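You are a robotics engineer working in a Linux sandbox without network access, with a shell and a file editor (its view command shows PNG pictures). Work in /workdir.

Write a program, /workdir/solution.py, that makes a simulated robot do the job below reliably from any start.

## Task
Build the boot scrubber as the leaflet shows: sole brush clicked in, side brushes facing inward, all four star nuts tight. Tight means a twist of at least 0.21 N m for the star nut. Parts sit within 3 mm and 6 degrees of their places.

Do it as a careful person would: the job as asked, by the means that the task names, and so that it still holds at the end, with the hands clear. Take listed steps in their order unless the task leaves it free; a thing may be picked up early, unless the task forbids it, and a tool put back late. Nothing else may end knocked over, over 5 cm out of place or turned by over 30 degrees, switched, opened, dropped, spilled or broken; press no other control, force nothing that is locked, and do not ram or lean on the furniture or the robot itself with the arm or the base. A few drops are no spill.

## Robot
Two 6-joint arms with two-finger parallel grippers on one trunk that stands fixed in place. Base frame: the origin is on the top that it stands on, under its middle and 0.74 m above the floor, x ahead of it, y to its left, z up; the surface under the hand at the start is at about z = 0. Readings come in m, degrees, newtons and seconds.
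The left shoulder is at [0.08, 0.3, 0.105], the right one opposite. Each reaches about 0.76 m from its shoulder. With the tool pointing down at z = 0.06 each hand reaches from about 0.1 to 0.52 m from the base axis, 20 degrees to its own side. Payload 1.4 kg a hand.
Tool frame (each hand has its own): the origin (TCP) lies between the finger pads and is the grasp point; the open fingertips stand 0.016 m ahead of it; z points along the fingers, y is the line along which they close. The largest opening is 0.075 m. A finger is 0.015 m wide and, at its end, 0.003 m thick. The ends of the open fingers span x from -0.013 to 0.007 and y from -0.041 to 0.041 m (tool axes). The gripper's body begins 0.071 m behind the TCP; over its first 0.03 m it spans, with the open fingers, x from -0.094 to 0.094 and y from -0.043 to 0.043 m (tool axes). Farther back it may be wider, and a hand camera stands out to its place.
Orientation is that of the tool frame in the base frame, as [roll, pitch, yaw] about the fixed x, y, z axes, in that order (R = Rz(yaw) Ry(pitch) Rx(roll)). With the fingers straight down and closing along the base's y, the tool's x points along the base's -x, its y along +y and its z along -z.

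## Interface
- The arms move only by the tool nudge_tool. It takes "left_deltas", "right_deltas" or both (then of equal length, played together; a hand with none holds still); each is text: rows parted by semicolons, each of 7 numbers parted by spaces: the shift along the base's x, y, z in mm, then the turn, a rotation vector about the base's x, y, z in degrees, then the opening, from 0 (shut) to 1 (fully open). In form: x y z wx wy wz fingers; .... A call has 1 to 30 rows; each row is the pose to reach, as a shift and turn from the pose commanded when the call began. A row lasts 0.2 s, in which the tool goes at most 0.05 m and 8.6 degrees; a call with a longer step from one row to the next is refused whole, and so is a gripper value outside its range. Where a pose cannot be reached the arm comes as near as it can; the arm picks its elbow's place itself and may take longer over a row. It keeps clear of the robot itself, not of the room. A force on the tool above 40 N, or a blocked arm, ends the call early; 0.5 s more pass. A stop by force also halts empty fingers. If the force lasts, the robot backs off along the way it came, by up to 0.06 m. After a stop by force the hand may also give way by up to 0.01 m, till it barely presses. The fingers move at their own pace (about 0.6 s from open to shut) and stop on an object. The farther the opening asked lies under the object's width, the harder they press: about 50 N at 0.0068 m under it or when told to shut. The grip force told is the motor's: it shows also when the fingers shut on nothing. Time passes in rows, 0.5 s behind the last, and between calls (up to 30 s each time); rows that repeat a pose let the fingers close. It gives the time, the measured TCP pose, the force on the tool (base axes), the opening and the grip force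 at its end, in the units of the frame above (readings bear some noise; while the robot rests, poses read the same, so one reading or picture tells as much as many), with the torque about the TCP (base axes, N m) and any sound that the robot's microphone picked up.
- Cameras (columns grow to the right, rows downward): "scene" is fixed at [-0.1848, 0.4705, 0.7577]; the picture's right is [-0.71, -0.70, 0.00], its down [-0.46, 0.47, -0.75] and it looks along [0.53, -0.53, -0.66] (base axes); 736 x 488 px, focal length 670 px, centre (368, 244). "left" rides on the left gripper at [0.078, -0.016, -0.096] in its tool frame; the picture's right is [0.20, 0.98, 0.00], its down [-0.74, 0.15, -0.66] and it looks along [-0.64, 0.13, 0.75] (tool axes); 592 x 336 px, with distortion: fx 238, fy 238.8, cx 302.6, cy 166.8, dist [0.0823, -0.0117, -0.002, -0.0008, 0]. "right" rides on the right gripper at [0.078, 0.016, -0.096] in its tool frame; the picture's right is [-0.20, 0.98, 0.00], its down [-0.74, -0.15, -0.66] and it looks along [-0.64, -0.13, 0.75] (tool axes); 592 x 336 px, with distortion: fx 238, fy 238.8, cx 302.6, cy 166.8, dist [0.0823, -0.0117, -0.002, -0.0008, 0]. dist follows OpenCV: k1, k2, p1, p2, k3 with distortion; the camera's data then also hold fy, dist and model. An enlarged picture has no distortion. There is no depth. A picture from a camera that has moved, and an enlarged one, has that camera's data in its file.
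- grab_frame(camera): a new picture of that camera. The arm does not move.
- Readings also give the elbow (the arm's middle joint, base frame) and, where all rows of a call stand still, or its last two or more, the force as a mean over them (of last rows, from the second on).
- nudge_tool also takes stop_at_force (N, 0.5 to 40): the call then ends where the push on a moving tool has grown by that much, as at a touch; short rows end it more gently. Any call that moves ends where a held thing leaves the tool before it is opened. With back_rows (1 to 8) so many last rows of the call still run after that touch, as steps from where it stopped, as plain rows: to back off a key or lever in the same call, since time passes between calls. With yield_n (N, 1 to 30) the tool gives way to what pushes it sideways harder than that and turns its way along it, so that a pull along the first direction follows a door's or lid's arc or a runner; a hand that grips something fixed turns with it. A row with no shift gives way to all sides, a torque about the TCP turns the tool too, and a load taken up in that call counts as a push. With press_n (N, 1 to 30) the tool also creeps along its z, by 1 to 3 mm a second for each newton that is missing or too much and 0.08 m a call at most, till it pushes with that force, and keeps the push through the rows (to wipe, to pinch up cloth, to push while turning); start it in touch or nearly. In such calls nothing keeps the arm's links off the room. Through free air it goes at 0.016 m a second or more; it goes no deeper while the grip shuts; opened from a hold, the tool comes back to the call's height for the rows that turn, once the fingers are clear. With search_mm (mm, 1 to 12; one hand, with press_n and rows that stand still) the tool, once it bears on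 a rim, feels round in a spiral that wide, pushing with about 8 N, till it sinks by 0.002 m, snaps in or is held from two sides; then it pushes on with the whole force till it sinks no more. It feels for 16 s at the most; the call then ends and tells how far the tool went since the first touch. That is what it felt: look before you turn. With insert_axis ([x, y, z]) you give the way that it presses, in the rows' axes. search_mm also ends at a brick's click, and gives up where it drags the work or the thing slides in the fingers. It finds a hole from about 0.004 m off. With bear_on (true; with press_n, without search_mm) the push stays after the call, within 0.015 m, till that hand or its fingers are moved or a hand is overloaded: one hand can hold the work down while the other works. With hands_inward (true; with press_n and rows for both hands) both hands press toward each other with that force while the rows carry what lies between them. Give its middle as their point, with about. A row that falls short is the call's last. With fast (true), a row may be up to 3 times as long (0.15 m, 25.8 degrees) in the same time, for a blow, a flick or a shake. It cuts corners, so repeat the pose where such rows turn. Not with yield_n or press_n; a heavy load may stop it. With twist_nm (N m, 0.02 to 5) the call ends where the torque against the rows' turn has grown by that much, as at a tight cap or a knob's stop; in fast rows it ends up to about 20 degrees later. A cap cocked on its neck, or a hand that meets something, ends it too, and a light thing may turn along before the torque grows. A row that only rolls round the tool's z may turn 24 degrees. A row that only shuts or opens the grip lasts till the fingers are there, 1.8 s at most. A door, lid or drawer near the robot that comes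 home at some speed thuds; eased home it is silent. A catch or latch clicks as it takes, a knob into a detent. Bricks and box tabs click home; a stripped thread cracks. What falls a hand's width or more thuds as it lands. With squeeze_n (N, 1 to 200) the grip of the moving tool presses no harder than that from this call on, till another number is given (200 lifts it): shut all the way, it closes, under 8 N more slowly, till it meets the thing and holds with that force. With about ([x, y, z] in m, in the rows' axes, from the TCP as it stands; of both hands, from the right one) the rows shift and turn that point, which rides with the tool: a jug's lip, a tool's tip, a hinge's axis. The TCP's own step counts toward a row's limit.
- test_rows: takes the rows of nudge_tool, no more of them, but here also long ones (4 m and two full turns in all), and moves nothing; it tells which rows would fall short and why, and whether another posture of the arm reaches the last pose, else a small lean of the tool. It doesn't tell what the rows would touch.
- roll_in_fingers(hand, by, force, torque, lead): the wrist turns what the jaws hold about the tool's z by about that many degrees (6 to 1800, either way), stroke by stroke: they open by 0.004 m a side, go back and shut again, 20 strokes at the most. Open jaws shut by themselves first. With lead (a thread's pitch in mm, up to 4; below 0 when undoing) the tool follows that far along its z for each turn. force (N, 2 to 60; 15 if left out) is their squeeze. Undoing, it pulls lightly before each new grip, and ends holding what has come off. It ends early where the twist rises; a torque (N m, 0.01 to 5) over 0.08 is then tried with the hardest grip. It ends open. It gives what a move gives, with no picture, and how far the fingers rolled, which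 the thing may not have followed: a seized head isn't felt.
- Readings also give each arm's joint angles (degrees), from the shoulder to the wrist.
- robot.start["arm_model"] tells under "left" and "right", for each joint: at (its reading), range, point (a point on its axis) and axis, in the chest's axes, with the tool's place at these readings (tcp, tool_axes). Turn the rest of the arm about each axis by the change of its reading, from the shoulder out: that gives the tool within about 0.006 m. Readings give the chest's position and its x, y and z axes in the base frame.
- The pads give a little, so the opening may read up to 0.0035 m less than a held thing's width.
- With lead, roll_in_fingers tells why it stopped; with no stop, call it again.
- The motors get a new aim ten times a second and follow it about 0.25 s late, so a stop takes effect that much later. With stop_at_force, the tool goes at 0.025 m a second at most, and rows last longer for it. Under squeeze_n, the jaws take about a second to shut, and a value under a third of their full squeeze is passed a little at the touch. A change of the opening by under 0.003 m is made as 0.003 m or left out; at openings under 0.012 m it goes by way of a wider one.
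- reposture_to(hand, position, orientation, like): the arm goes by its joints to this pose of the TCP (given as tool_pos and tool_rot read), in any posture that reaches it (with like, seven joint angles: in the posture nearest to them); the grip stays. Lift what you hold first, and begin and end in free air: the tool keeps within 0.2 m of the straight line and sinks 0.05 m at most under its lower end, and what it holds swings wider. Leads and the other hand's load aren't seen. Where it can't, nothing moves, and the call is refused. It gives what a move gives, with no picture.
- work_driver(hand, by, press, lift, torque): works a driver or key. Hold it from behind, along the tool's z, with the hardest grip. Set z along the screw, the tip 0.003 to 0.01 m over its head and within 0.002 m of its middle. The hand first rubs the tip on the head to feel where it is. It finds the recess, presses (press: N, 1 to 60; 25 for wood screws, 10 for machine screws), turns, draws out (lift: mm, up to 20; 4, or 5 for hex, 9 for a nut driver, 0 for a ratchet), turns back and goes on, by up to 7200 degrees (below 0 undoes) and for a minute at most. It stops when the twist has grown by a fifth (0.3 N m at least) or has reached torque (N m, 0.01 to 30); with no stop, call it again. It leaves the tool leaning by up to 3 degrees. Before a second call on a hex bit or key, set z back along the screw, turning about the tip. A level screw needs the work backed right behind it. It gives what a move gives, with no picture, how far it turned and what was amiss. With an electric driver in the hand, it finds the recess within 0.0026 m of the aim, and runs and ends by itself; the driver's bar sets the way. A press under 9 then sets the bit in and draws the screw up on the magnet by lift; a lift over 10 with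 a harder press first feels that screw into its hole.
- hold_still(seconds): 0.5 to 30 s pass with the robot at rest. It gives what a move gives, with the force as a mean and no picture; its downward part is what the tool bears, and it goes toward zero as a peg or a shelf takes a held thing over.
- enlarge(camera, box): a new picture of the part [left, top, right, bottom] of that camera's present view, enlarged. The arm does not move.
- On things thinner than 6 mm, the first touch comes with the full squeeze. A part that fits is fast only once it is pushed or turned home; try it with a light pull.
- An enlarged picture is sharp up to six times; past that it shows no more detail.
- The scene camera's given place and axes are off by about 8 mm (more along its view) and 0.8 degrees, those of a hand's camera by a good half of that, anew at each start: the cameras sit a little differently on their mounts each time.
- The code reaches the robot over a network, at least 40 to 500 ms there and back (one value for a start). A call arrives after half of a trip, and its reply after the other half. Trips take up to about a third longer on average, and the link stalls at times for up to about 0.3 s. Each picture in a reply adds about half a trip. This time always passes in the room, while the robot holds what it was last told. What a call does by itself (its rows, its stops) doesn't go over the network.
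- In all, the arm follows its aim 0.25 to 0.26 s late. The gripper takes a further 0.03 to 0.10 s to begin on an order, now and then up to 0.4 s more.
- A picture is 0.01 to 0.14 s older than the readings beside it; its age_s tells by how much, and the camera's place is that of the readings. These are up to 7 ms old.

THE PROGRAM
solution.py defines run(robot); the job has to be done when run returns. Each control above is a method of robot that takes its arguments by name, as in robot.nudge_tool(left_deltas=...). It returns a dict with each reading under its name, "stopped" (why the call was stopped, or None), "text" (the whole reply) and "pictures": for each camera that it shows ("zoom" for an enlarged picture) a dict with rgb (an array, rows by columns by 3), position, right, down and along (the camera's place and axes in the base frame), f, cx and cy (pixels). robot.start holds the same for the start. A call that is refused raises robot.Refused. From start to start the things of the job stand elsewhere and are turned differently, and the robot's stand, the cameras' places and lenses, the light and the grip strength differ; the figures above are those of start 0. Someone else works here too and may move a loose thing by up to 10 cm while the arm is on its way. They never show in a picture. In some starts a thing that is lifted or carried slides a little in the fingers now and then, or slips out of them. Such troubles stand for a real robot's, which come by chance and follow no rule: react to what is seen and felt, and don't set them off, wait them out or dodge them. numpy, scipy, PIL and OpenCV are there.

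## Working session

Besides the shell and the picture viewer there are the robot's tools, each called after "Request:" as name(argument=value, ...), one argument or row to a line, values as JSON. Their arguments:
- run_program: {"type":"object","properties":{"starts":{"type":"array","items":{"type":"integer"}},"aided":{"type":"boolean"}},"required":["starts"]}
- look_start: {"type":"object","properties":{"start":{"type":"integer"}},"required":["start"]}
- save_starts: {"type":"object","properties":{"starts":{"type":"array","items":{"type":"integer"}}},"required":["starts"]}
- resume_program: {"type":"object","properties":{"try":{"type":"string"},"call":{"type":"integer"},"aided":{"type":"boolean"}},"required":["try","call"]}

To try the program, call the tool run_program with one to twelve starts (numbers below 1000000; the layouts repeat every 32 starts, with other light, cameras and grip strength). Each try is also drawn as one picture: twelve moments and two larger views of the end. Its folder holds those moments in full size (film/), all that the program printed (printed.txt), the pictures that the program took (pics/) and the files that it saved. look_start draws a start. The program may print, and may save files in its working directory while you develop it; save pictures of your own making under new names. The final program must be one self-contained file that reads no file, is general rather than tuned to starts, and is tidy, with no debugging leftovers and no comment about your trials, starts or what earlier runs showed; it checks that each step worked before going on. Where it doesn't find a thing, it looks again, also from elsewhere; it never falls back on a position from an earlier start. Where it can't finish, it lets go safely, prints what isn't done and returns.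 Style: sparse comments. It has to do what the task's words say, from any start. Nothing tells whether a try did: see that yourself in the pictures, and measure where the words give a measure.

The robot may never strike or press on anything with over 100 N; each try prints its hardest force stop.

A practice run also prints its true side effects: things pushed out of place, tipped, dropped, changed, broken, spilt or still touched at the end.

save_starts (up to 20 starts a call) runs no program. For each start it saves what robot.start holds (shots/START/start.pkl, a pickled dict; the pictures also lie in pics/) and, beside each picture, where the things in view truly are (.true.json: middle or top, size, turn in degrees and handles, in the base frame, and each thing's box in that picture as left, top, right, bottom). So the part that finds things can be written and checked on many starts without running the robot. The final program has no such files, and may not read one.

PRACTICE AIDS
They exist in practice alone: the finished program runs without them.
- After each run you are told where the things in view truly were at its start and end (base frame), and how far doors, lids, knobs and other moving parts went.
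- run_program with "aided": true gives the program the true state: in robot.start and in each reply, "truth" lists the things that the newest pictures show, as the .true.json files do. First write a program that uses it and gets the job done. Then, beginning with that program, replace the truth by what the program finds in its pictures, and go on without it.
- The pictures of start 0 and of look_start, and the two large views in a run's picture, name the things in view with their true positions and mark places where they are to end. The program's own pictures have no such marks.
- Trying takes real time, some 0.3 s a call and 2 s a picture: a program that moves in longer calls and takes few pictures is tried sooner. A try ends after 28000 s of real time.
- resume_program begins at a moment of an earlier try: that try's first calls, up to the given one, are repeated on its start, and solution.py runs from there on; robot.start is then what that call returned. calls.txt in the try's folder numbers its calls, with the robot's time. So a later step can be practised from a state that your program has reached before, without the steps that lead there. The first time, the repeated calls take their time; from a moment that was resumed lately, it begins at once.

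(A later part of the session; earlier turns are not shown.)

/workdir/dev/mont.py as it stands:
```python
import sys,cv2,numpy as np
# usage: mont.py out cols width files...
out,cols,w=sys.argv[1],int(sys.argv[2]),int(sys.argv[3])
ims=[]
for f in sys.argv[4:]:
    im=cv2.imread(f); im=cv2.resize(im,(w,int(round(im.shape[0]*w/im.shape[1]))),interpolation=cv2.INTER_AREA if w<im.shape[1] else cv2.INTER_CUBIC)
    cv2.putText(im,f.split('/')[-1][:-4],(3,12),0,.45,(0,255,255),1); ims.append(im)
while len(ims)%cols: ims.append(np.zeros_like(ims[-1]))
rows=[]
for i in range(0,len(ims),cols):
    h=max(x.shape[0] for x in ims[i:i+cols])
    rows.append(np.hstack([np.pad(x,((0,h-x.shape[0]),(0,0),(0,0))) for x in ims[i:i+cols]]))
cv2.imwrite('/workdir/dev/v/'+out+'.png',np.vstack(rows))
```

```bash
cd /workdir && sed -n 45,78p runs/022_start6/out.txt | cut -c1-200; sed -n 182,221p runs/022_start6/out.txt | cut -c1-200; ls runs/022_start6/o | tr '\n' ' '
```

```text
97|179 STEP deliver cpu 29
99|184  frame left sup 0.81 242 x [ 0.23  0.64 -0.07  0.08 -0.04 -0.02] sd [0.17 0.21 0.29] 
102|193   settle left at [252.29  -7.81  51.14] err [-0.59  0.21 -0.08] dq [-0.03 -0.04  0.11  0.01 -0.04 -0.  ] F [ 0.  -0.2 -1.4] M [-0.04, 0.02, 0.02] w 53.6
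103|193  frame left sup 0.73 205 x [ 0.72  1.5   0.03  0.15 -0.07 -0.04] sd [0.19 0.14 0.2 ] 
104|193  held sup 0.48 63 x [-0.1   0.44 -0.2   0.83  0.01  0.08] cpu 0.4
105|197   glide left at [252.98  -8.82  36.11] err [ 0.78 -0.58  5.6 ] dq [ 0.12 -0.3  -0.82  0.89 -0.21  0.21] F [0.7 0.2 2.7] M [0.03, 0.01, -0.01] w 53.6
106|199   push 10 left at [254.22  -8.12  35.16] err [2.02 0.12 0.65] dq [ 0.14 -0.06 -0.16 -0.09  0.22  0.13] F [0.  0.6 5.3] M [0.03, 0.01, 0.0] w 53.6
107|200   push 14 left at [254.33  -8.13  34.67] err [2.13 0.11 0.16] dq [ 0.07 -0.06 -0.1  -0.19  0.44  0.05] F [-0.1  0.4 11.1] M [0.07, -0.08, 0.02] w 53.6
108|202   push 18 left at [255.26  -7.62  34.19] err [ 3.06  0.62 -0.33] dq [ 0.22 -0.   -0.08 -0.27  0.44  0.1 ] F [ 0.   0.5 15.1] M [0.11, -0.07, 0.0] w 53.6
109|203   push 21 left at [254.46  -8.04  33.8 ] err [ 2.26  0.2  -0.71] dq [ 0.02 -0.14  0.15 -0.5   0.6  -0.01] F [ 0.2 -0.5 18.1] M [0.14, 0.23, 0.02] w 53.6
110|205   push 0 left at [252.28  -8.11  36.91] err [0.08 0.13 2.4 ] dq [ 0.15 -0.31 -0.02  0.14 -0.3   0.15] F [-0.6  0.1 -1.2] M [-0.02, -0.01, -0.06] w 53.6
111|206   grip left at [251.56  -8.71  37.29] err [-0.64 -0.47  2.78] dq [ 0.11 -0.34 -0.01  0.17 -0.54  0.02] F [ 0.8 -1.   0.1] M [0.01, -0.03, 0.01] w 67.6
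112|208   glide left at [257.88  -8.7   67.07] err [-0.02 -1.65 -1.97] dq [-0.05  0.16  0.25 -0.59 -0.31 -0.04] F [-0.8  0.3 -1.1] M [-0.02, -0.01, 0.03] w 67.6
113|208  frame left sup 0.70 244 x [ 0.84  0.04 -0.28  0.14 -0.09  0.11] sd [0.2  0.14 0.21] 
113|208  thing sole brush sup 0.79 77 x [-0.5   0.43  4.05  0.11 -0.02 -0.34]
113|208 MISFIT sole brush 4.1
122|220  thing sole brush sup 0.77 147 x [-0.4   0.9   3.25 -0.13  0.29 -0.09]
122|220 MISFIT sole brush 3.4
122|220  thing sole brush sup 0.86 108 x [-0.09  0.28  2.28 -0.4   0.23  0.06]
122|220 MISFIT sole brush 2.3
122|220  thing sole brush sup 0.72 117 x [ 1.83  0.34  4.29  0.14 -0.57  0.36]
122|220 MISFIT sole brush 4.6
122|220 STEP press_home cpu 31
126|234   grip right at [273.42  -4.64 101.54] err [-1.03 -1.05  1.03] dq [-0.25 -0.53  0.38 -0.15  0.68  0.32] F [ 0.  -0.4 -0.7] M [0.03, 0.02, 0.02] w 0.0
127|238   settle right at [273.75  -4.7   94.02] err [-0.7  -1.11 -1.49] dq [ 0.03  0.    0.34 -0.04 -0.04 -0.02] F [-0.3 -0.1 -0.7] M [0.02, -0.01, 0.0] w 0.0
128|240   glide right at [273.78  -4.33  78.1 ] err [-0.68 -0.73  2.59] dq [ 0.05 -0.5   0.1   0.18 -0.05  0.02] F [-0.3  0.1  2.1] M [0.02, 0.07, 0.03] w 0.0
129|242   push 8 right at [273.39  -4.24  77.07] err [-1.06 -0.65  1.56] dq [ 0.03 -0.38  0.13  0.16  0.13 -0.01] F [-0.3  0.4  8.2] M [-0.02, 0.02, 0.02] w 0.0
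130|243   push 14 right at [273.19  -4.14  76.45] err [-1.26 -0.55  0.95] dq [ 0.07 -0.27  0.13  0.15  0.11  0.03] F [ 0.4 -0.2 15.2] M [-0.01, 0.02, 0.02] w 0.0
131|245    ! heard snap
131|245   push 19 right at [272.91  -4.76  74.93] err [-1.54 -1.17 -0.58] dq [ 0.03 -0.18  0.33  0.07  0.17 -0.02] F [ 0.  -0.2 19.3] M [0.03, -0.03, 0.0] w 0.0
132|247   push 0 right at [274.18  -4.44  77.21] err [-0.27 -0.85  1.7 ] dq [-0.02 -0.45  0.23 -0.   -0.05 -0.04] F [-1.  -0.2  1.1] M [0.0, -0.01, 0.0] w 0.0
133|249   glide right at [274.71  -3.84  98.74] err [ 0.26 -0.25 -1.77] dq [-0.    0.09  0.3  -0.31 -0.1   0.06] F [ 0.8  0.3 -0.9] M [0.04, 0.01, 0.03] w 0.0
134|250   grip right at [274.71  -3.64  98.85] err [ 0.26 -0.05 -1.66] dq [ 0.    0.02  0.37 -0.4  -0.08 -0.03] F [ 0.5  2.1 -0.4] M [0.0, 0.0, 0.01] w 75.0
134|250 STEP fetch cpu 31
236|449 STEP deliver cpu 39
239|459   settle right at [360.42 -80.3  162.52] err [0.58 0.66 0.86] dq [ 0.07  0.01 -0.12 -0.11 -0.12  0.14] F [ 0.7  1.  -0.5] M [-0.02, 0.0, 0.01] w 15.4
240|459  frame right sup 0.67 185 x [ 1.1   0.46  0.23 -0.01 -0.05  0.11] sd [0.33 0.34 0.31] 
241|459  held sup 0.76 100 x [-2.26 -0.69  0.13 -0.17 -2.5   0.01] cpu 0.0
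242|463   settle right at [359.39 -79.62 162.74] err [-0.24  0.08  0.99] dq [-0.03 -0.05 -0.16  0.17  0.14 -0.01] F [ 0.9  0.  -0.4] M [-0.06, 0.0, 0.0] w 15.4
243|463  frame right sup 0.66 186 x [ 0.34  0.33  0.13 -0.   -0.04  0.08] sd [0.31 0.34 0.31] 
244|463  held sup 0.70 107 x [-4.96 -0.17  0.39 -0.06 -1.85  0.  ] cpu 0.0
245|467   settle right at [361.54 -78.23 161.61] err [-0.1   0.4   0.17] dq [-0.04 -0.03  0.04 -0.09  0.22 -0.  ] F [-0.3  0.5 -1.3] M [-0.01, -0.03, 0.02] w 15.4
246|467  frame right sup 0.67 177 x [-0.    0.01  0.1  -0.01 -0.02  0.03] sd [0.31 0.32 0.31] 
247|467  held sup 0.76 100 x [-2.28 -0.73  0.12 -0.17 -2.52  0.02] cpu 0.0
248|470   settle right at [360.47 -80.32 162.26] err [ 0.66 -0.34  0.52] dq [-0.2  -0.04 -0.   -0.1   0.24  0.  ] F [-0.2  0.4 -0.8] M [0.03, -0.04, 0.01] w 15.4
249|470  frame right sup 0.66 184 x [-0.38 -0.37  0.09 -0.04  0.   -0.03] sd [0.33 0.32 0.3 ] 
250|470  held sup 0.69 107 x [-5.06 -0.18  0.39 -0.05 -1.77  0.  ] cpu 0.0
251|474   glide right at [366.42 -76.03 149.56] err [ 4.25  3.13 10.05] dq [-0.05 -0.27 -1.22 -0.19  0.19 -0.05] F [0.5 0.4 3.4] M [-0.06, 0.06, -0.01] w 15.4
252|479   wiggle right at [366.1  -76.55 149.71] err [ 3.93  2.61 10.2 ] dq [-0.06 -0.71 -0.63 -0.74  0.13 -0.04] F [0.3 0.6 2.6] M [-0.04, 0.01, 0.0] w 15.4
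253|483   wiggle right at [367.79 -73.95 149.73] err [ 5.62  5.21 10.22] dq [-0.19 -0.73 -0.16 -2.04  0.88 -0.09] F [ 1.9 -0.1  1.5] M [0.05, -0.03, 0.03] w 15.4
253|483 TROUBLE the sleeve doesn't go in
254|484   grip right at [367.89 -74.05 149.63] err [ 5.72  5.11 10.12] dq [-0.21 -0.73 -0.15 -2.06  0.89 -0.11] F [ 0.1 -0.3  0.8] M [0.03, 0.01, 0.04] w 15.4
255|486   glide right at [361.54 -78.36 156.43] err [-0.62  0.81  4.71] dq [-0.16 -0.6  -0.12 -0.01  0.74 -0.12] F [-1.  -0.1  0.2] M [0.0, -0.01, 0.03] w 15.4
255|486 STEP deliver cpu 39
257|491   settle right at [364.82 -84.73 162.21] err [ 0.53 -0.01  0.81] dq [-0.04  0.04 -0.2   0.07 -0.01 -0.1 ] F [-0.5 -0.6 -0.6] M [-0.03, 0.0, -0.01] w 15.4
258|491  frame right sup 0.34 54 x [-0.41  0.04 -0.01  0.    0.03 -0.05] sd [0.57 0.5  0.38] 
259|491  held sup 0.70 103 x [-5.86 -0.32  0.52 -0.11  0.25  0.01] cpu 0.0
260|495   settle right at [364.08 -84.3  162.14] err [0.24 0.7  0.58] dq [ 0.02  0.04 -0.14 -0.01  0.08 -0.02] F [1.2 1.1 0.7] M [0.0, 0.0, 0.03] w 15.4
261|495  frame right sup 0.59 44 x [-0.16  0.23 -0.16  0.03  0.02 -0.01] sd [0.38 0.5  0.37] 
262|495  held sup 0.69 101 x [-4.09 -0.49  0.38 -0.09 -0.34  0.02] cpu 0.0
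263|499   settle right at [362.56 -85.04 162.69] err [ 0.34 -0.32  1.2 ] dq [-0.07 -0.13 -0.06 -0.02  0.   -0.09] F [ 0.  -0.2 -1.3] M [-0.03, -0.02, -0.01] w 15.4
264|499  frame right sup 0.42 48 x [-0.46 -0.11  0.04 -0.01  0.03 -0.05] sd [0.48 0.51 0.37] 
265|499  held sup 0.74 107 x [-7.23 -0.1   0.63 -0.08  0.81  0.  ] cpu 0.0
266|502   settle right at [365.27 -85.24 162.04] err [0.39 0.1  0.43] dq [-0.    0.06 -0.13  0.02 -0.01 -0.24] F [ 0.1 -0.6 -0.5] M [-0.02, 0.03, 0.01] w 15.4
267|502  frame right sup 0.56 38 x [-0.32  0.06 -0.07  0.01  0.02 -0.03] sd [0.4  0.53 0.37] 
268|502  held sup 0.68 101 x [-3.85 -0.5   0.45 -0.09 -0.96  0.01] cpu 0.0
269|506   glide right at [362.49 -84.55 140.62] err [0.09 0.42 1.2 ] dq [ 0.11 -0.1  -0.07 -0.05 -0.14 -0.18] F [-1.   0.6  0.7] M [-0.02, 0.01, 0.0] w 15.4
270|510   glide right at [362.59 -85.43  96.7 ] err [ 0.19 -0.46  2.29] dq [-0.01 -0.39  0.04 -0.04 -0.1  -0.26] F [-2.4 -2.5 -0.3] M [0.02, -0.06, -0.02] w 15.4
271|513   glide right at [362.57 -84.83  51.85] err [0.18 0.14 2.45] dq [ 0.12 -0.41  0.07 -0.08 -0.28 -0.09] F [-0.5 -1.3  0.1] M [0.0, -0.02, -0.01] w 15.4
272|514   grip right at [362.57 -84.63  51.85] err [0.18 0.34 2.45] dq [ 0.11 -0.43  0.11 -0.16 -0.19 -0.12] F [-0.7  0.1  1. ] M [-0.03, 0.01, 0.0] w 29.3
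273|516   glide right at [339.22 -86.27  75.83] err [-0.74 -0.4  -0.42] dq [-0.03 -0.15  0.22 -0.09  0.21 -0.33] F [-0.3 -0.5 -0.2] M [-0.03, -0.02, 0.04] w 29.3
274|516  frame right sup 0.58 163 x [ 0.3   0.87 -0.12  0.02 -0.02  0.01] sd [0.31 0.25 0.36] 
274|516  thing sleeve sup 0.71 116 x [ 0.45 -0.17  0.89 -0.04  0.03 -0.  ]
274|516 MISFIT sleeve 1.0
010_frame.jpg 012_frame.jpg 014_frame.jpg 023_frame.jpg 025_frame.jpg 028_frame.jpg 036_frame.jpg 046_frame.jpg 048_frame.jpg 050_frame.jpg 052_frame.jpg 063_frame.jpg 065_frame.jpg 067_frame.jpg 069_frame.jpg 091_sidebrush.jpg 091_solebrush.jpg 097_held.jpg 099_frame.jpg 103_frame.jpg 104_held.jpg 113_frame.jpg 113_solebrush.jpg 122_solebrush.jpg 139_scraperbar.jpg 139_stand.jpg 145_held.jpg 147_frame.jpg 150_frame.jpg 151_held.jpg 153_frame.jpg 154_held.jpg 156_frame.jpg 157_held.jpg 159_frame.jpg 160_held.jpg 166_frame.jpg 166_scraperbar.jpg 175_scraperbar.jpg 179_sleeve.jpg 179_stand.jpg 180_sleeve.jpg 186_held.jpg 189_frame.jpg 190_held.jpg 192_frame.jpg 193_held.jpg 195_frame.jpg 196_held.jpg 202_frame.jpg 202_sleeve.jpg 205_board.jpg 205_sleeve.jpg 206_sleeve.jpg 212_held.jpg 216_frame.jpg 217_held.jpg 223_frame.jpg 223_sleeve.jpg 227_board.jpg 228_sleeve.jpg 236_held.jpg 240_frame.jpg 241_held.jpg 243_frame.jpg 244_held.jpg 246_frame.jpg 247_held.jpg 249_frame.jpg 250_held.jpg 258_frame.jpg 259_held.jpg 261_frame.jpg 262_held.jpg 264_frame.jpg 265_held.jpg 267_frame.jpg 268_held.jpg 274_frame.jpg 274_sleeve.jpg 278_board.jpg 279_sleeve.jpg 285_held.jpg 288_frame.jpg 289_held.jpg 291_frame.jpg 292_held.jpg 298_frame.jpg 298_sleeve.jpg 301_sidebrush.jpg 306_held.jpg 309_frame.jpg 310_held.jpg 316_frame.jpg 316_sidebrush.jpg 320_sidebrush.jpg 325_held.jpg 328_frame.jpg 336_frame.jpg 344_frame.jpg 351_held.jpg 358_sidebrush.jpg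 363_held.jpg 368_frame.jpg 376_frame.jpg 386_frame.jpg 394_held.jpg 404_sidebrush.jpg 410_held.jpg 413_frame.jpg 414_held.jpg 416_frame.jpg 417_held.jpg 419_frame.jpg 420_held.jpg 423_frame.jpg 424_held.jpg 430_frame.jpg 430_sidebrush.jpg 434_board.jpg 435_nut.jpg 442_held.jpg 445_frame.jpg 446_held.jpg 448_frame.jpg 449_held.jpg 453_frame.jpg 453_nut.jpg 456_frame.jpg 518_frame.jpg 518_nut.jpg 522_nut.jpg 529_held.jpg 533_frame.jpg 534_held.jpg 538_frame.jpg 538_nut.jpg 541_frame.jpg 609_frame.jpg 609_nut.jpg 612_board.jpg 613_nut.jpg 620_held.jpg 623_frame.jpg 624_held.jpg 628_frame.jpg 629_held.jpg 633_frame.jpg 633_nut.jpg 637_frame.jpg 700_frame.jpg 700_nut.jpg 704_board.jpg 705_nut.jpg 713_held.jpg 717_frame.jpg 718_held.jpg 720_frame.jpg 721_held.jpg 724_frame.jpg 725_held.jpg 729_frame.jpg 729_nut.jpg 733_frame.jpg 796_frame.jpg 796_nut.jpg 
```

```bash
cd /workdir && grep -nE "STEP|TROUBLE|PLAN|DETOUR|MISFIT|STROKES|REJECTED|CRASH|Stopped|Not done|built" runs/022_start31/out.txt | cut -c1-170 | head -70
```

```text
37:99|185 STEP fetch cpu 34
38:99|185 PLAN sole brush [294.72 447.07  23.  ] tilt 0 seat 0 left cost 0.7 lean 10 skew 0 open 75 cpu 0.0
46:110|215 STEP deliver cpu 35
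61:126|249 MISFIT sole brush 2.9
62:126|249 STEP fetch cpu 35
63:126|249 PLAN scraper bar [453.77 311.57  30.52] tilt 0 seat 0 left cost 1.2 lean 20 skew 0 open 29 cpu 0.0
74:135|269 STEP deliver cpu 36
89:153|303 MISFIT scraper bar 1.8
90:153|303 STEP fetch cpu 37
91:153|303 PLAN sleeve [191.17 169.83  18.47] tilt 0 seat 0 right cost 0.9 lean 30 skew 0 open 42 cpu 2.2
100:165|334 STEP deliver cpu 40
111:175|354 MISFIT sleeve 1.0
112:175|354 STEP fetch cpu 40
113:175|354 PLAN sleeve [526.37 129.4   19.09] tilt 1 seat 2 left cost 1.3 lean 40 skew 0 open 42 cpu 1.2
124:187|384 STEP deliver cpu 42
135:198|410 MISFIT sleeve 0.5
136:198|410 STEP fetch cpu 43
137:198|410 PLAN sleeve [531.15 345.82  18.9 ] tilt 0 seat 1 left cost 1.3 lean 40 skew 0 open 42 cpu 1.0
147:209|433 STEP deliver cpu 44
158:219|455 MISFIT sleeve 1.3
159:219|455 STEP fetch cpu 45
160:219|455 PLAN sleeve [438.78  90.33   7.47] tilt 90 seat 3 None cpu 0.6
161:219|455 DETOUR sleeve left cost 1.4 lean 10 skew 0 open 42 [377.58 335.     9.  ] cpu 7.6
171:231|487 STEP deliver cpu 54
172:231|487 DETOUR sleeve left cost 0.0 lean 8 skew 0 open 0 [127.76 120.92   9.  ] cpu 7.4
178:237|510 STEP fetch cpu 62
179:237|510 PLAN sleeve [126. 102.   9.] tilt 90 seat 3 left cost 3.2 lean -25 skew 0 open 42 cpu 1.4
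188:248|530 STEP deliver cpu 64
189:248|530 DETOUR sleeve left cost 0.0 lean -23 skew 0 open 0 [391.11 340.25   9.  ] cpu 6.4
195:255|557 STEP fetch cpu 70
196:255|557 PLAN sleeve [378. 354.   9.] tilt 90 seat 3 left cost 2.2 lean -30 skew 0 open 42 cpu 1.1
207:266|575 STEP deliver cpu 72
233:295|647 MISFIT sleeve 1.4
234:295|647 STEP fetch cpu 73
235:295|647 PLAN side brush [303.31 283.45  21.8 ] tilt 0 seat 1 left cost 1.4 lean 30 skew 0 open 75 cpu 0.1
243:304|669 STEP deliver cpu 74
263:326|711 MISFIT side brush 1.2
264:326|711 STEP fetch cpu 74
265:326|711 PLAN side brush [ 287.16 -217.76   22.  ] tilt 0 seat 0 right cost 1.4 lean 30 skew 0 open 75 cpu 0.0
273:335|734 STEP deliver cpu 75
280:342|755 TROUBLE the side brush doesn't go in
283:344|758 STEP deliver cpu 76
285:348|766  frame right sup 0.29 33 x [ 0.03 -0.07 -0.02 -0.    0.   -0.01] sd [0.81 0.72 0.42] REJECTED
304:366|795 MISFIT side brush 1.4
305:366|795 STEP fetch cpu 77
306:366|795 PLAN nut [ 444.26 -396.06    8.69] tilt 0 seat 3 right cost 0.7 lean 10 skew 0 open 55 cpu 1.5
316:378|822 STEP deliver cpu 79
325:386|837 MISFIT nut 2.2
326:386|837 STEP tighten cpu 80
327:386|837 STROKES 3 ('right', 30, 10) cpu 0.6
329:389|843  frame right sup 0.20 343 x [ 0.34 -0.74 -0.03 -0.05 -0.03  0.04] sd [0.42 0.71 0.38] REJECTED
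330:389|843  frame right sup 0.32 311 x [ 0.04 -4.32 -0.05 -0.01 -0.01 -0.77] sd [0.56 0.46 0.39] REJECTED
331:389|843 TROUBLE the frame isn't where it was
351:425|922 Stopped: the frame isn't to be seen
352:426|926 Not done: 3 nut not in place; 4 nut not tight
```

```bash
cd /workdir && sed -n 273,304p runs/022_start31/out.txt | cut -c1-200; python3 dev/mont.py a 2 800 runs/022_start6/o/{241_held,244_held,262_held,265_held}.jpg; python3 dev/mont.py b 2 880 runs/022_start31/o/33[5-9]_*.jpg runs/022_start31/o/34[0-9]_*.jpg; ls runs/022_start31/o/3[3-5]*
```

```text
335|734 STEP deliver cpu 75
337|742   settle right at [305.63  73.34 154.2 ] err [-0.05 -0.15 -0.2 ] dq [-0.02 -0.26  0.48 -0.35  0.03 -0.  ] F [-1.3 -2.5 -2.7] M [-0.01, 0.01, 0.0] w 51.7
338|742  frame right sup 0.31 34 x [ 0.11 -0.11  0.   -0.   -0.01 -0.02] sd [0.81 0.72 0.42] 
339|742  held sup 0.76 146 x [ 0.28  0.19 -0.57 -0.06  0.05  0.17] cpu 0.5
340|746   glide right at [305.7   75.02 142.21] err [-0.02  1.57  9.52] dq [ 0.02 -0.79 -0.82  0.2   0.15 -0.  ] F [0.4 1.7 2.5] M [0.04, 0.22, 0.03] w 51.7
341|751   wiggle right at [305.71  75.72 142.  ] err [-0.01  2.27  9.31] dq [ 0.03 -1.04 -0.34 -0.35  0.21  0.04] F [ 0.  -2.2 -0.3] M [0.04, 0.13, 0.06] w 51.7
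342|755   wiggle right at [306.75  77.05 142.18] err [1.04 3.6  9.49] dq [ 0.1  -1.39  0.3  -1.29 -0.09  0.07] F [-0.3 -3.  -1.4] M [0.04, 0.06, 0.03] w 51.7
342|755 TROUBLE the side brush doesn't go in
343|756   grip right at [306.76  77.05 142.27] err [1.04 3.6  9.59] dq [ 0.09 -1.42  0.33 -1.35 -0.06 -0.04] F [-1.7 -2.  -2. ] M [0.05, 0.08, 0.01] w 51.7
344|758   glide right at [306.72  74.42 149.13] err [1.   0.97 4.04] dq [-0.04 -0.35 -0.27 -0.18 -0.08  0.04] F [ 0.6  0.1 -1.8] M [-0.01, -0.01, -0.01] w 51.7
344|758 STEP deliver cpu 76
347|766   settle right at [305.71  74.34 154.28] err [-0.02  0.87 -0.42] dq [ 0.11  0.12 -0.06 -0.09 -0.14  0.02] F [-0.1 -0.9 -2.3] M [0.0, 0.02, -0.01] w 51.7
348|766  frame right sup 0.29 33 x [ 0.03 -0.07 -0.02 -0.    0.   -0.01] sd [0.81 0.72 0.42] REJECTED
348|766  frame right sup 0.46 24 x [ 0.96  0.03  0.02  0.   -0.   -0.26] sd [3.46 3.79 0.45] 
349|766  held sup 0.76 143 x [ 0.27  0.21 -0.57 -0.07  0.04  0.18] cpu 0.0
352|776   settle right at [305.65  73.12 156.97] err [-0.3   0.72  2.26] dq [ 0.11 -0.02 -0.47  0.23 -0.11  0.12] F [ 1.1  1.7 -0.5] M [0.04, 0.0, -0.01] w 51.7
353|776  frame right sup 0.44 26 x [ 0.2   0.02  0.   -0.   -0.01 -0.03] sd [3.13 3.57 0.45] 
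354|776  held sup 0.76 146 x [ 0.28  0.17 -0.57 -0.08  0.04  0.17] cpu 0.0
355|779   settle right at [305.96  72.4  152.54] err [-0.08  0.22 -2.17] dq [ 0.07  0.25  0.09 -0.04 -0.1  -0.01] F [ 1.2  2.6 -0.8] M [-0.05, 0.02, 0.03] w 51.7
356|779  frame right sup 0.32 35 x [-0.13  0.14  0.01  0.01  0.01  0.02] sd [3.   3.5  0.45] 
357|779  held sup 0.75 143 x [ 0.26  0.19 -0.54 -0.06  0.04  0.19] cpu 0.0
358|783   settle right at [306.43  72.45 154.12] err [ 0.24  0.17 -0.59] dq [ 0.02  0.35 -0.44  0.32 -0.1  -0.  ] F [ 0.9  2.4 -0.1] M [-0.02, 0.01, 0.01] w 51.7
359|783  frame right sup 0.33 35 x [0.1  0.16 0.02 0.01 0.   0.01] sd [2.93 3.43 0.45] 
360|783  held sup 0.75 148 x [ 0.28  0.19 -0.56 -0.07  0.05  0.17] cpu 0.0
361|787   glide right at [305.66  72.49 127.71] err [-0.57  0.33 -5.01] dq [ 0.12  0.46  0.37 -0.23 -0.07  0.02] F [-0.1  0.6 -2.1] M [0.0, -0.01, 0.01] w 51.7
362|789   glide right at [305.3   72.76 101.2 ] err [-0.93  0.59 -5.5 ] dq [ 0.17  0.81 -0.1   0.11 -0.03  0.08] F [-0.1 -1.5 -2.6] M [0.06, 0.03, -0.01] w 51.7
363|792   glide right at [305.41  73.15  81.64] err [-0.82  0.99  0.95] dq [ 0.2   0.44 -0.92  0.82 -0.13  0.04] F [1.5 2.8 1. ] M [0.0, 0.03, 0.01] w 51.7
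364|793   grip right at [306.48  73.87  81.78] err [0.26 1.71 1.09] dq [ 0.11  0.57 -1.14  0.75 -0.1   0.05] F [0.1 2.6 0.4] M [-0.04, 0.04, 0.02] w 65.7
365|795   glide right at [287.79  75.57 104.31] err [-1.36  0.54 -6.85] dq [ 0.09  0.77  0.23 -0.13  0.31  0.15] F [ 0.3  0.2 -0.7] M [0.04, 0.0, 0.04] w 65.7
366|795  frame right sup 0.66 121 x [-0.43 -0.41  0.13 -0.01  0.06  0.06] sd [0.21 0.66 0.33] 
366|795  thing side brush sup 0.86 165 x [ 0.5  -0.94  0.83 -0.15  0.37 -0.11]
366|795 MISFIT side brush 1.4
runs/022_start31/o/330_sidebrush.jpg
runs/022_start31/o/335_held.jpg
runs/022_start31/o/338_frame.jpg
runs/022_start31/o/339_held.jpg
runs/022_start31/o/348_frame.jpg
runs/022_start31/o/349_held.jpg
runs/022_start31/o/353_frame.jpg
runs/022_start31/o/354_held.jpg
runs/022_start31/o/356_frame.jpg
runs/022_start31/o/357_held.jpg
runs/022_start31/o/359_frame.jpg
```

View /workdir/dev/v/a.png

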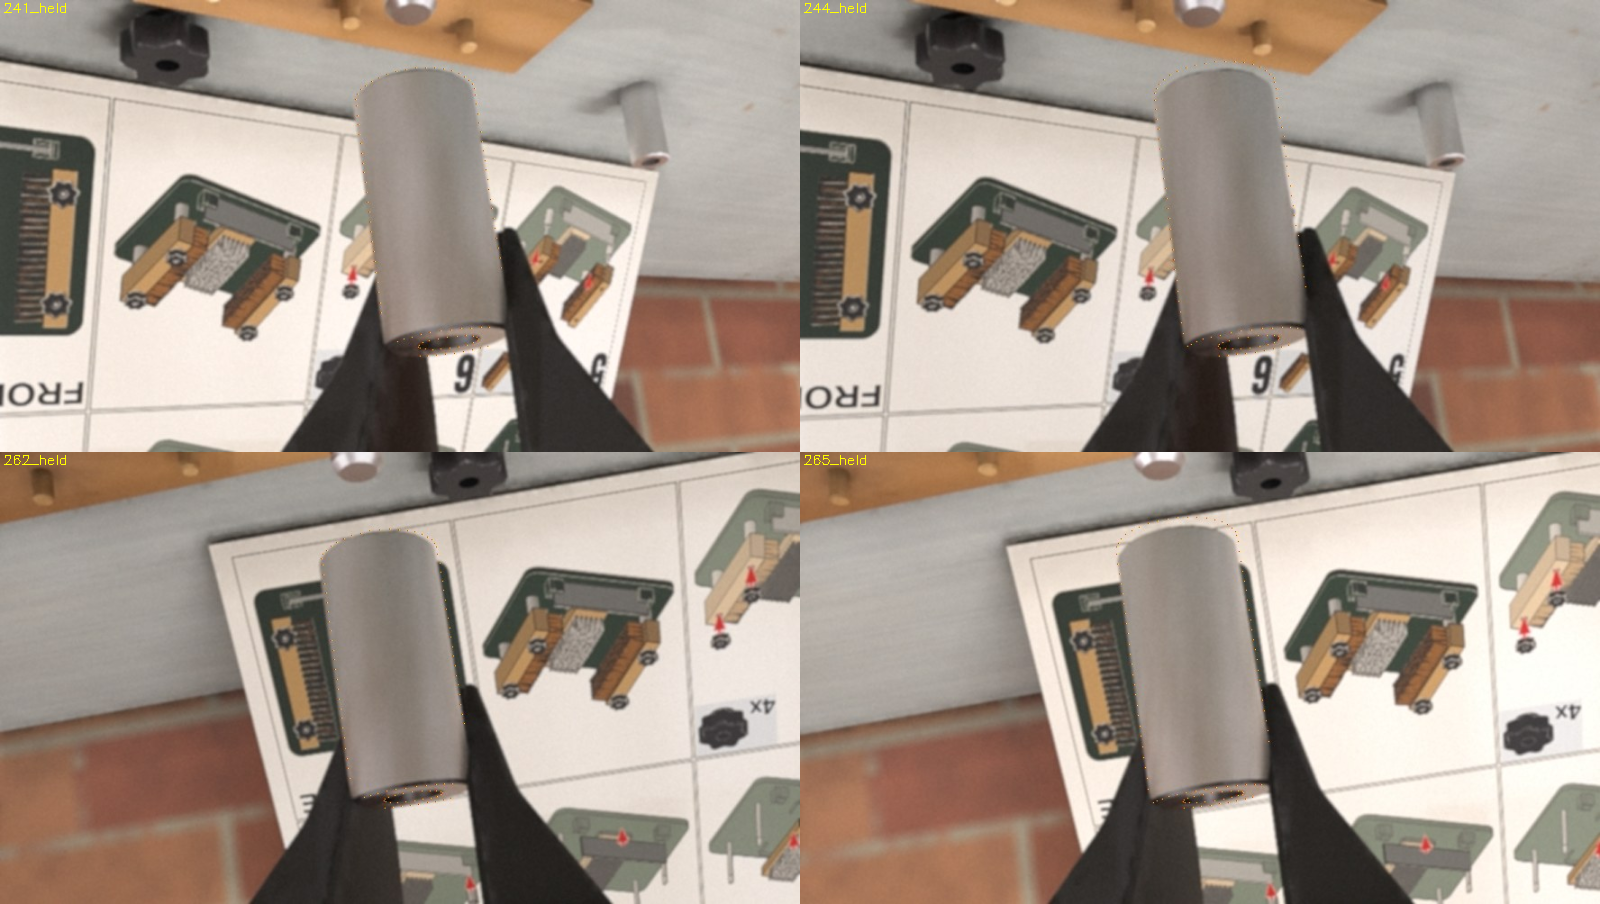

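View /workdir/dev/v/b.png

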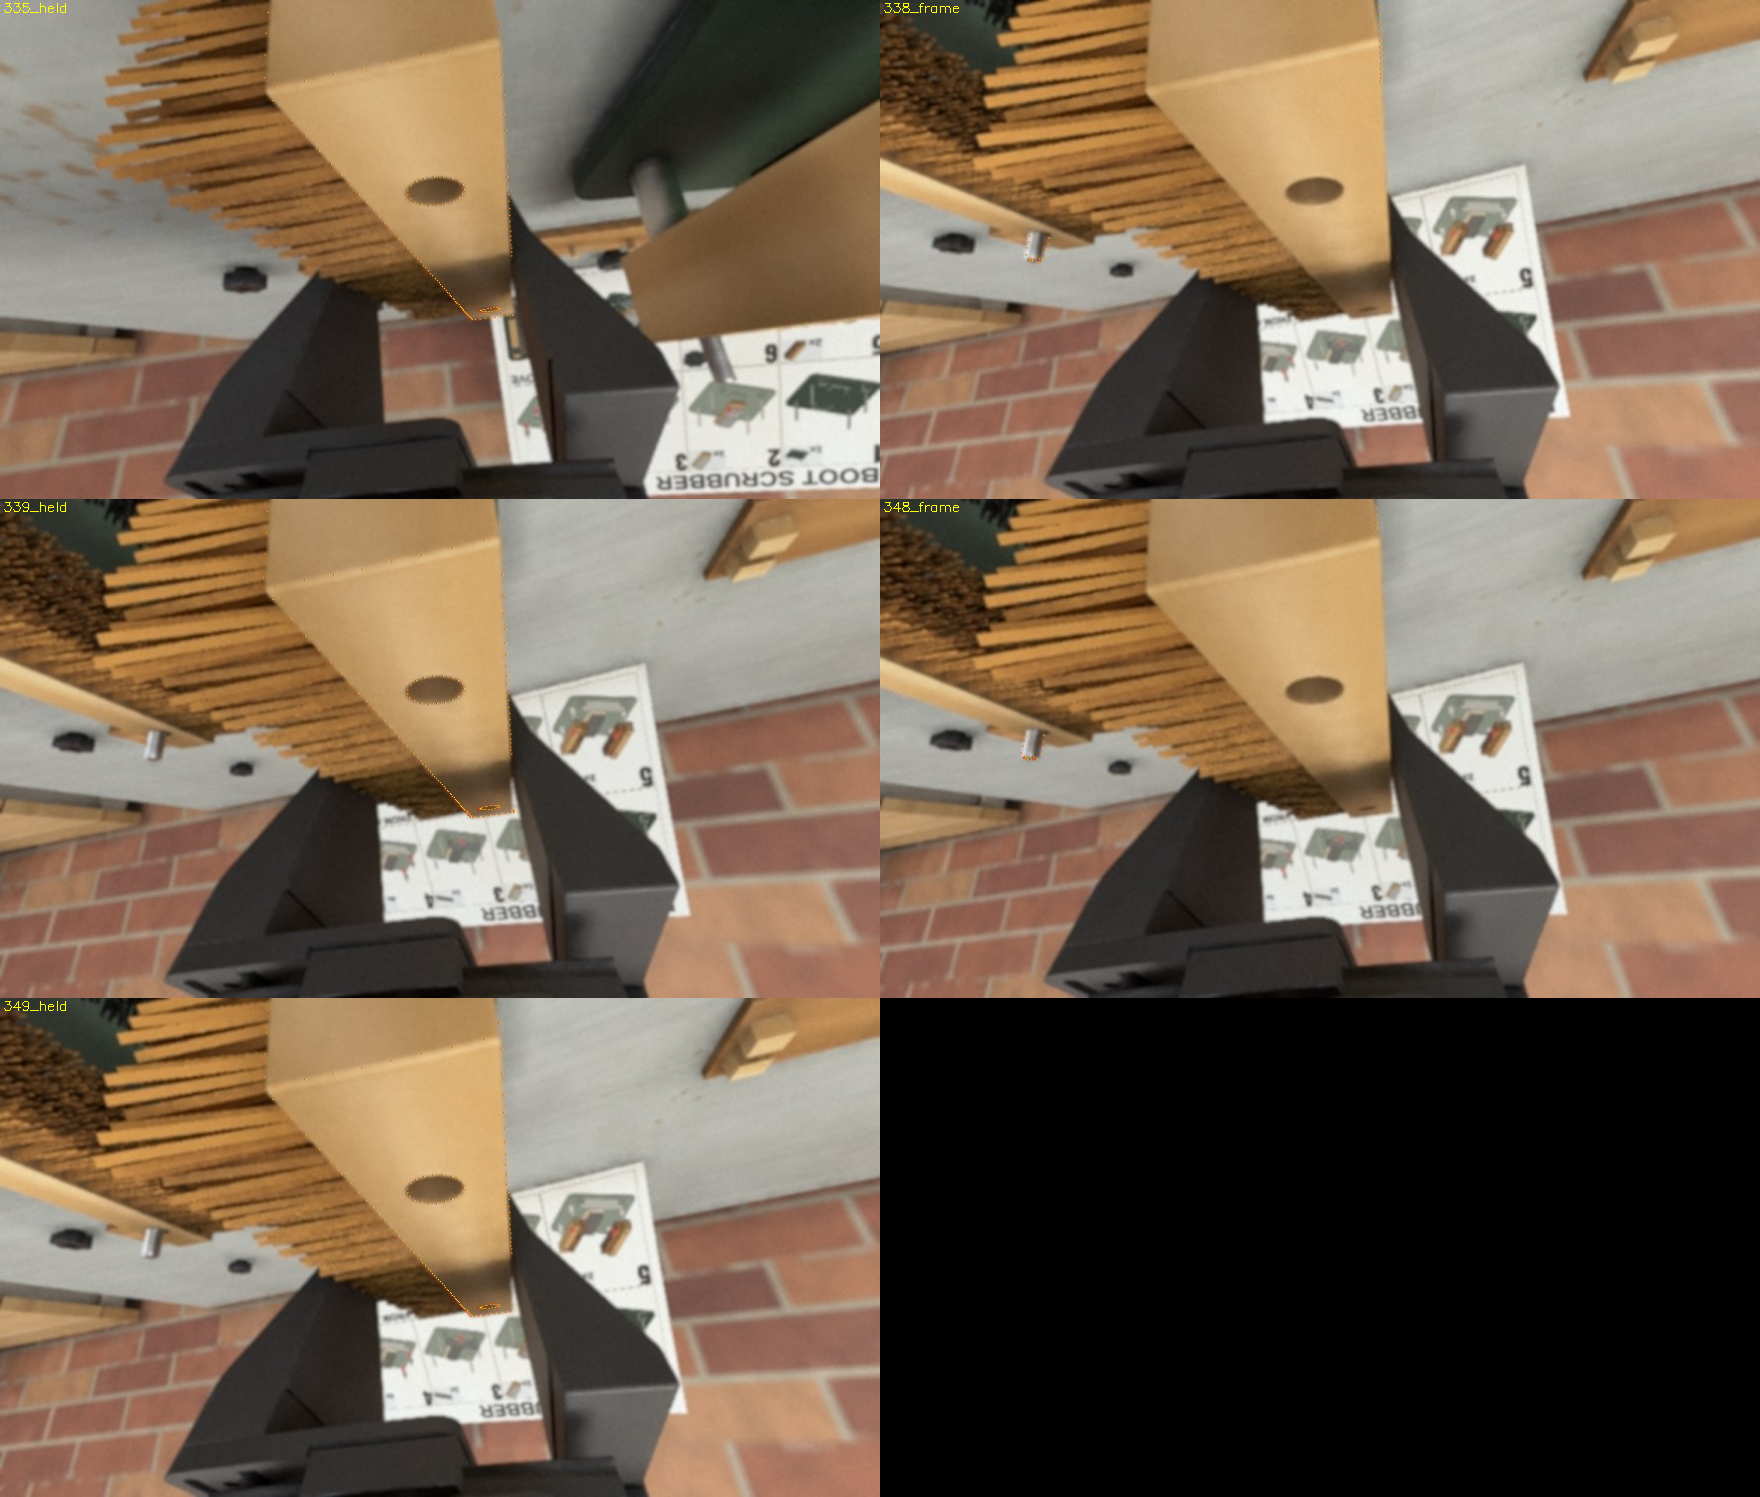

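```bash
cd /workdir && grep -n "REJECTED" runs/022_start{14,3,31}/out.txt | cut -c1-170; python3 dev/mont.py a 2 888 runs/022_start31/o/389_frame.jpg runs/022_start6/o/{456,541,637}_frame.jpg
```

```text
runs/022_start14/out.txt:517:601|1331  frame left sup 0.20 88 x [ 0.19  0.15 -0.05  0.01 -0.01 -0.01] sd [0.62 0.59 0.39] REJECTED
runs/022_start14/out.txt:518:601|1331  frame left sup 0.24 83 x [-0.35  1.12 -0.    0.    0.   -0.53] sd [0.85 0.84 0.41] REJECTED
runs/022_start3/out.txt:385:437|917  frame left sup 0.29 115 x [ 0.2  -0.    0.01 -0.   -0.01  0.  ] sd [0.45 0.75 0.39] REJECTED
runs/022_start3/out.txt:386:437|917  frame left sup 0.31 114 x [ 0.41  0.42  0.    0.   -0.   -0.14] sd [0.85 2.25 0.39] REJECTED
runs/022_start31/out.txt:285:348|766  frame right sup 0.29 33 x [ 0.03 -0.07 -0.02 -0.    0.   -0.01] sd [0.81 0.72 0.42] REJECTED
runs/022_start31/out.txt:329:389|843  frame right sup 0.20 343 x [ 0.34 -0.74 -0.03 -0.05 -0.03  0.04] sd [0.42 0.71 0.38] REJECTED
runs/022_start31/out.txt:330:389|843  frame right sup 0.32 311 x [ 0.04 -4.32 -0.05 -0.01 -0.01 -0.77] sd [0.56 0.46 0.39] REJECTED
```

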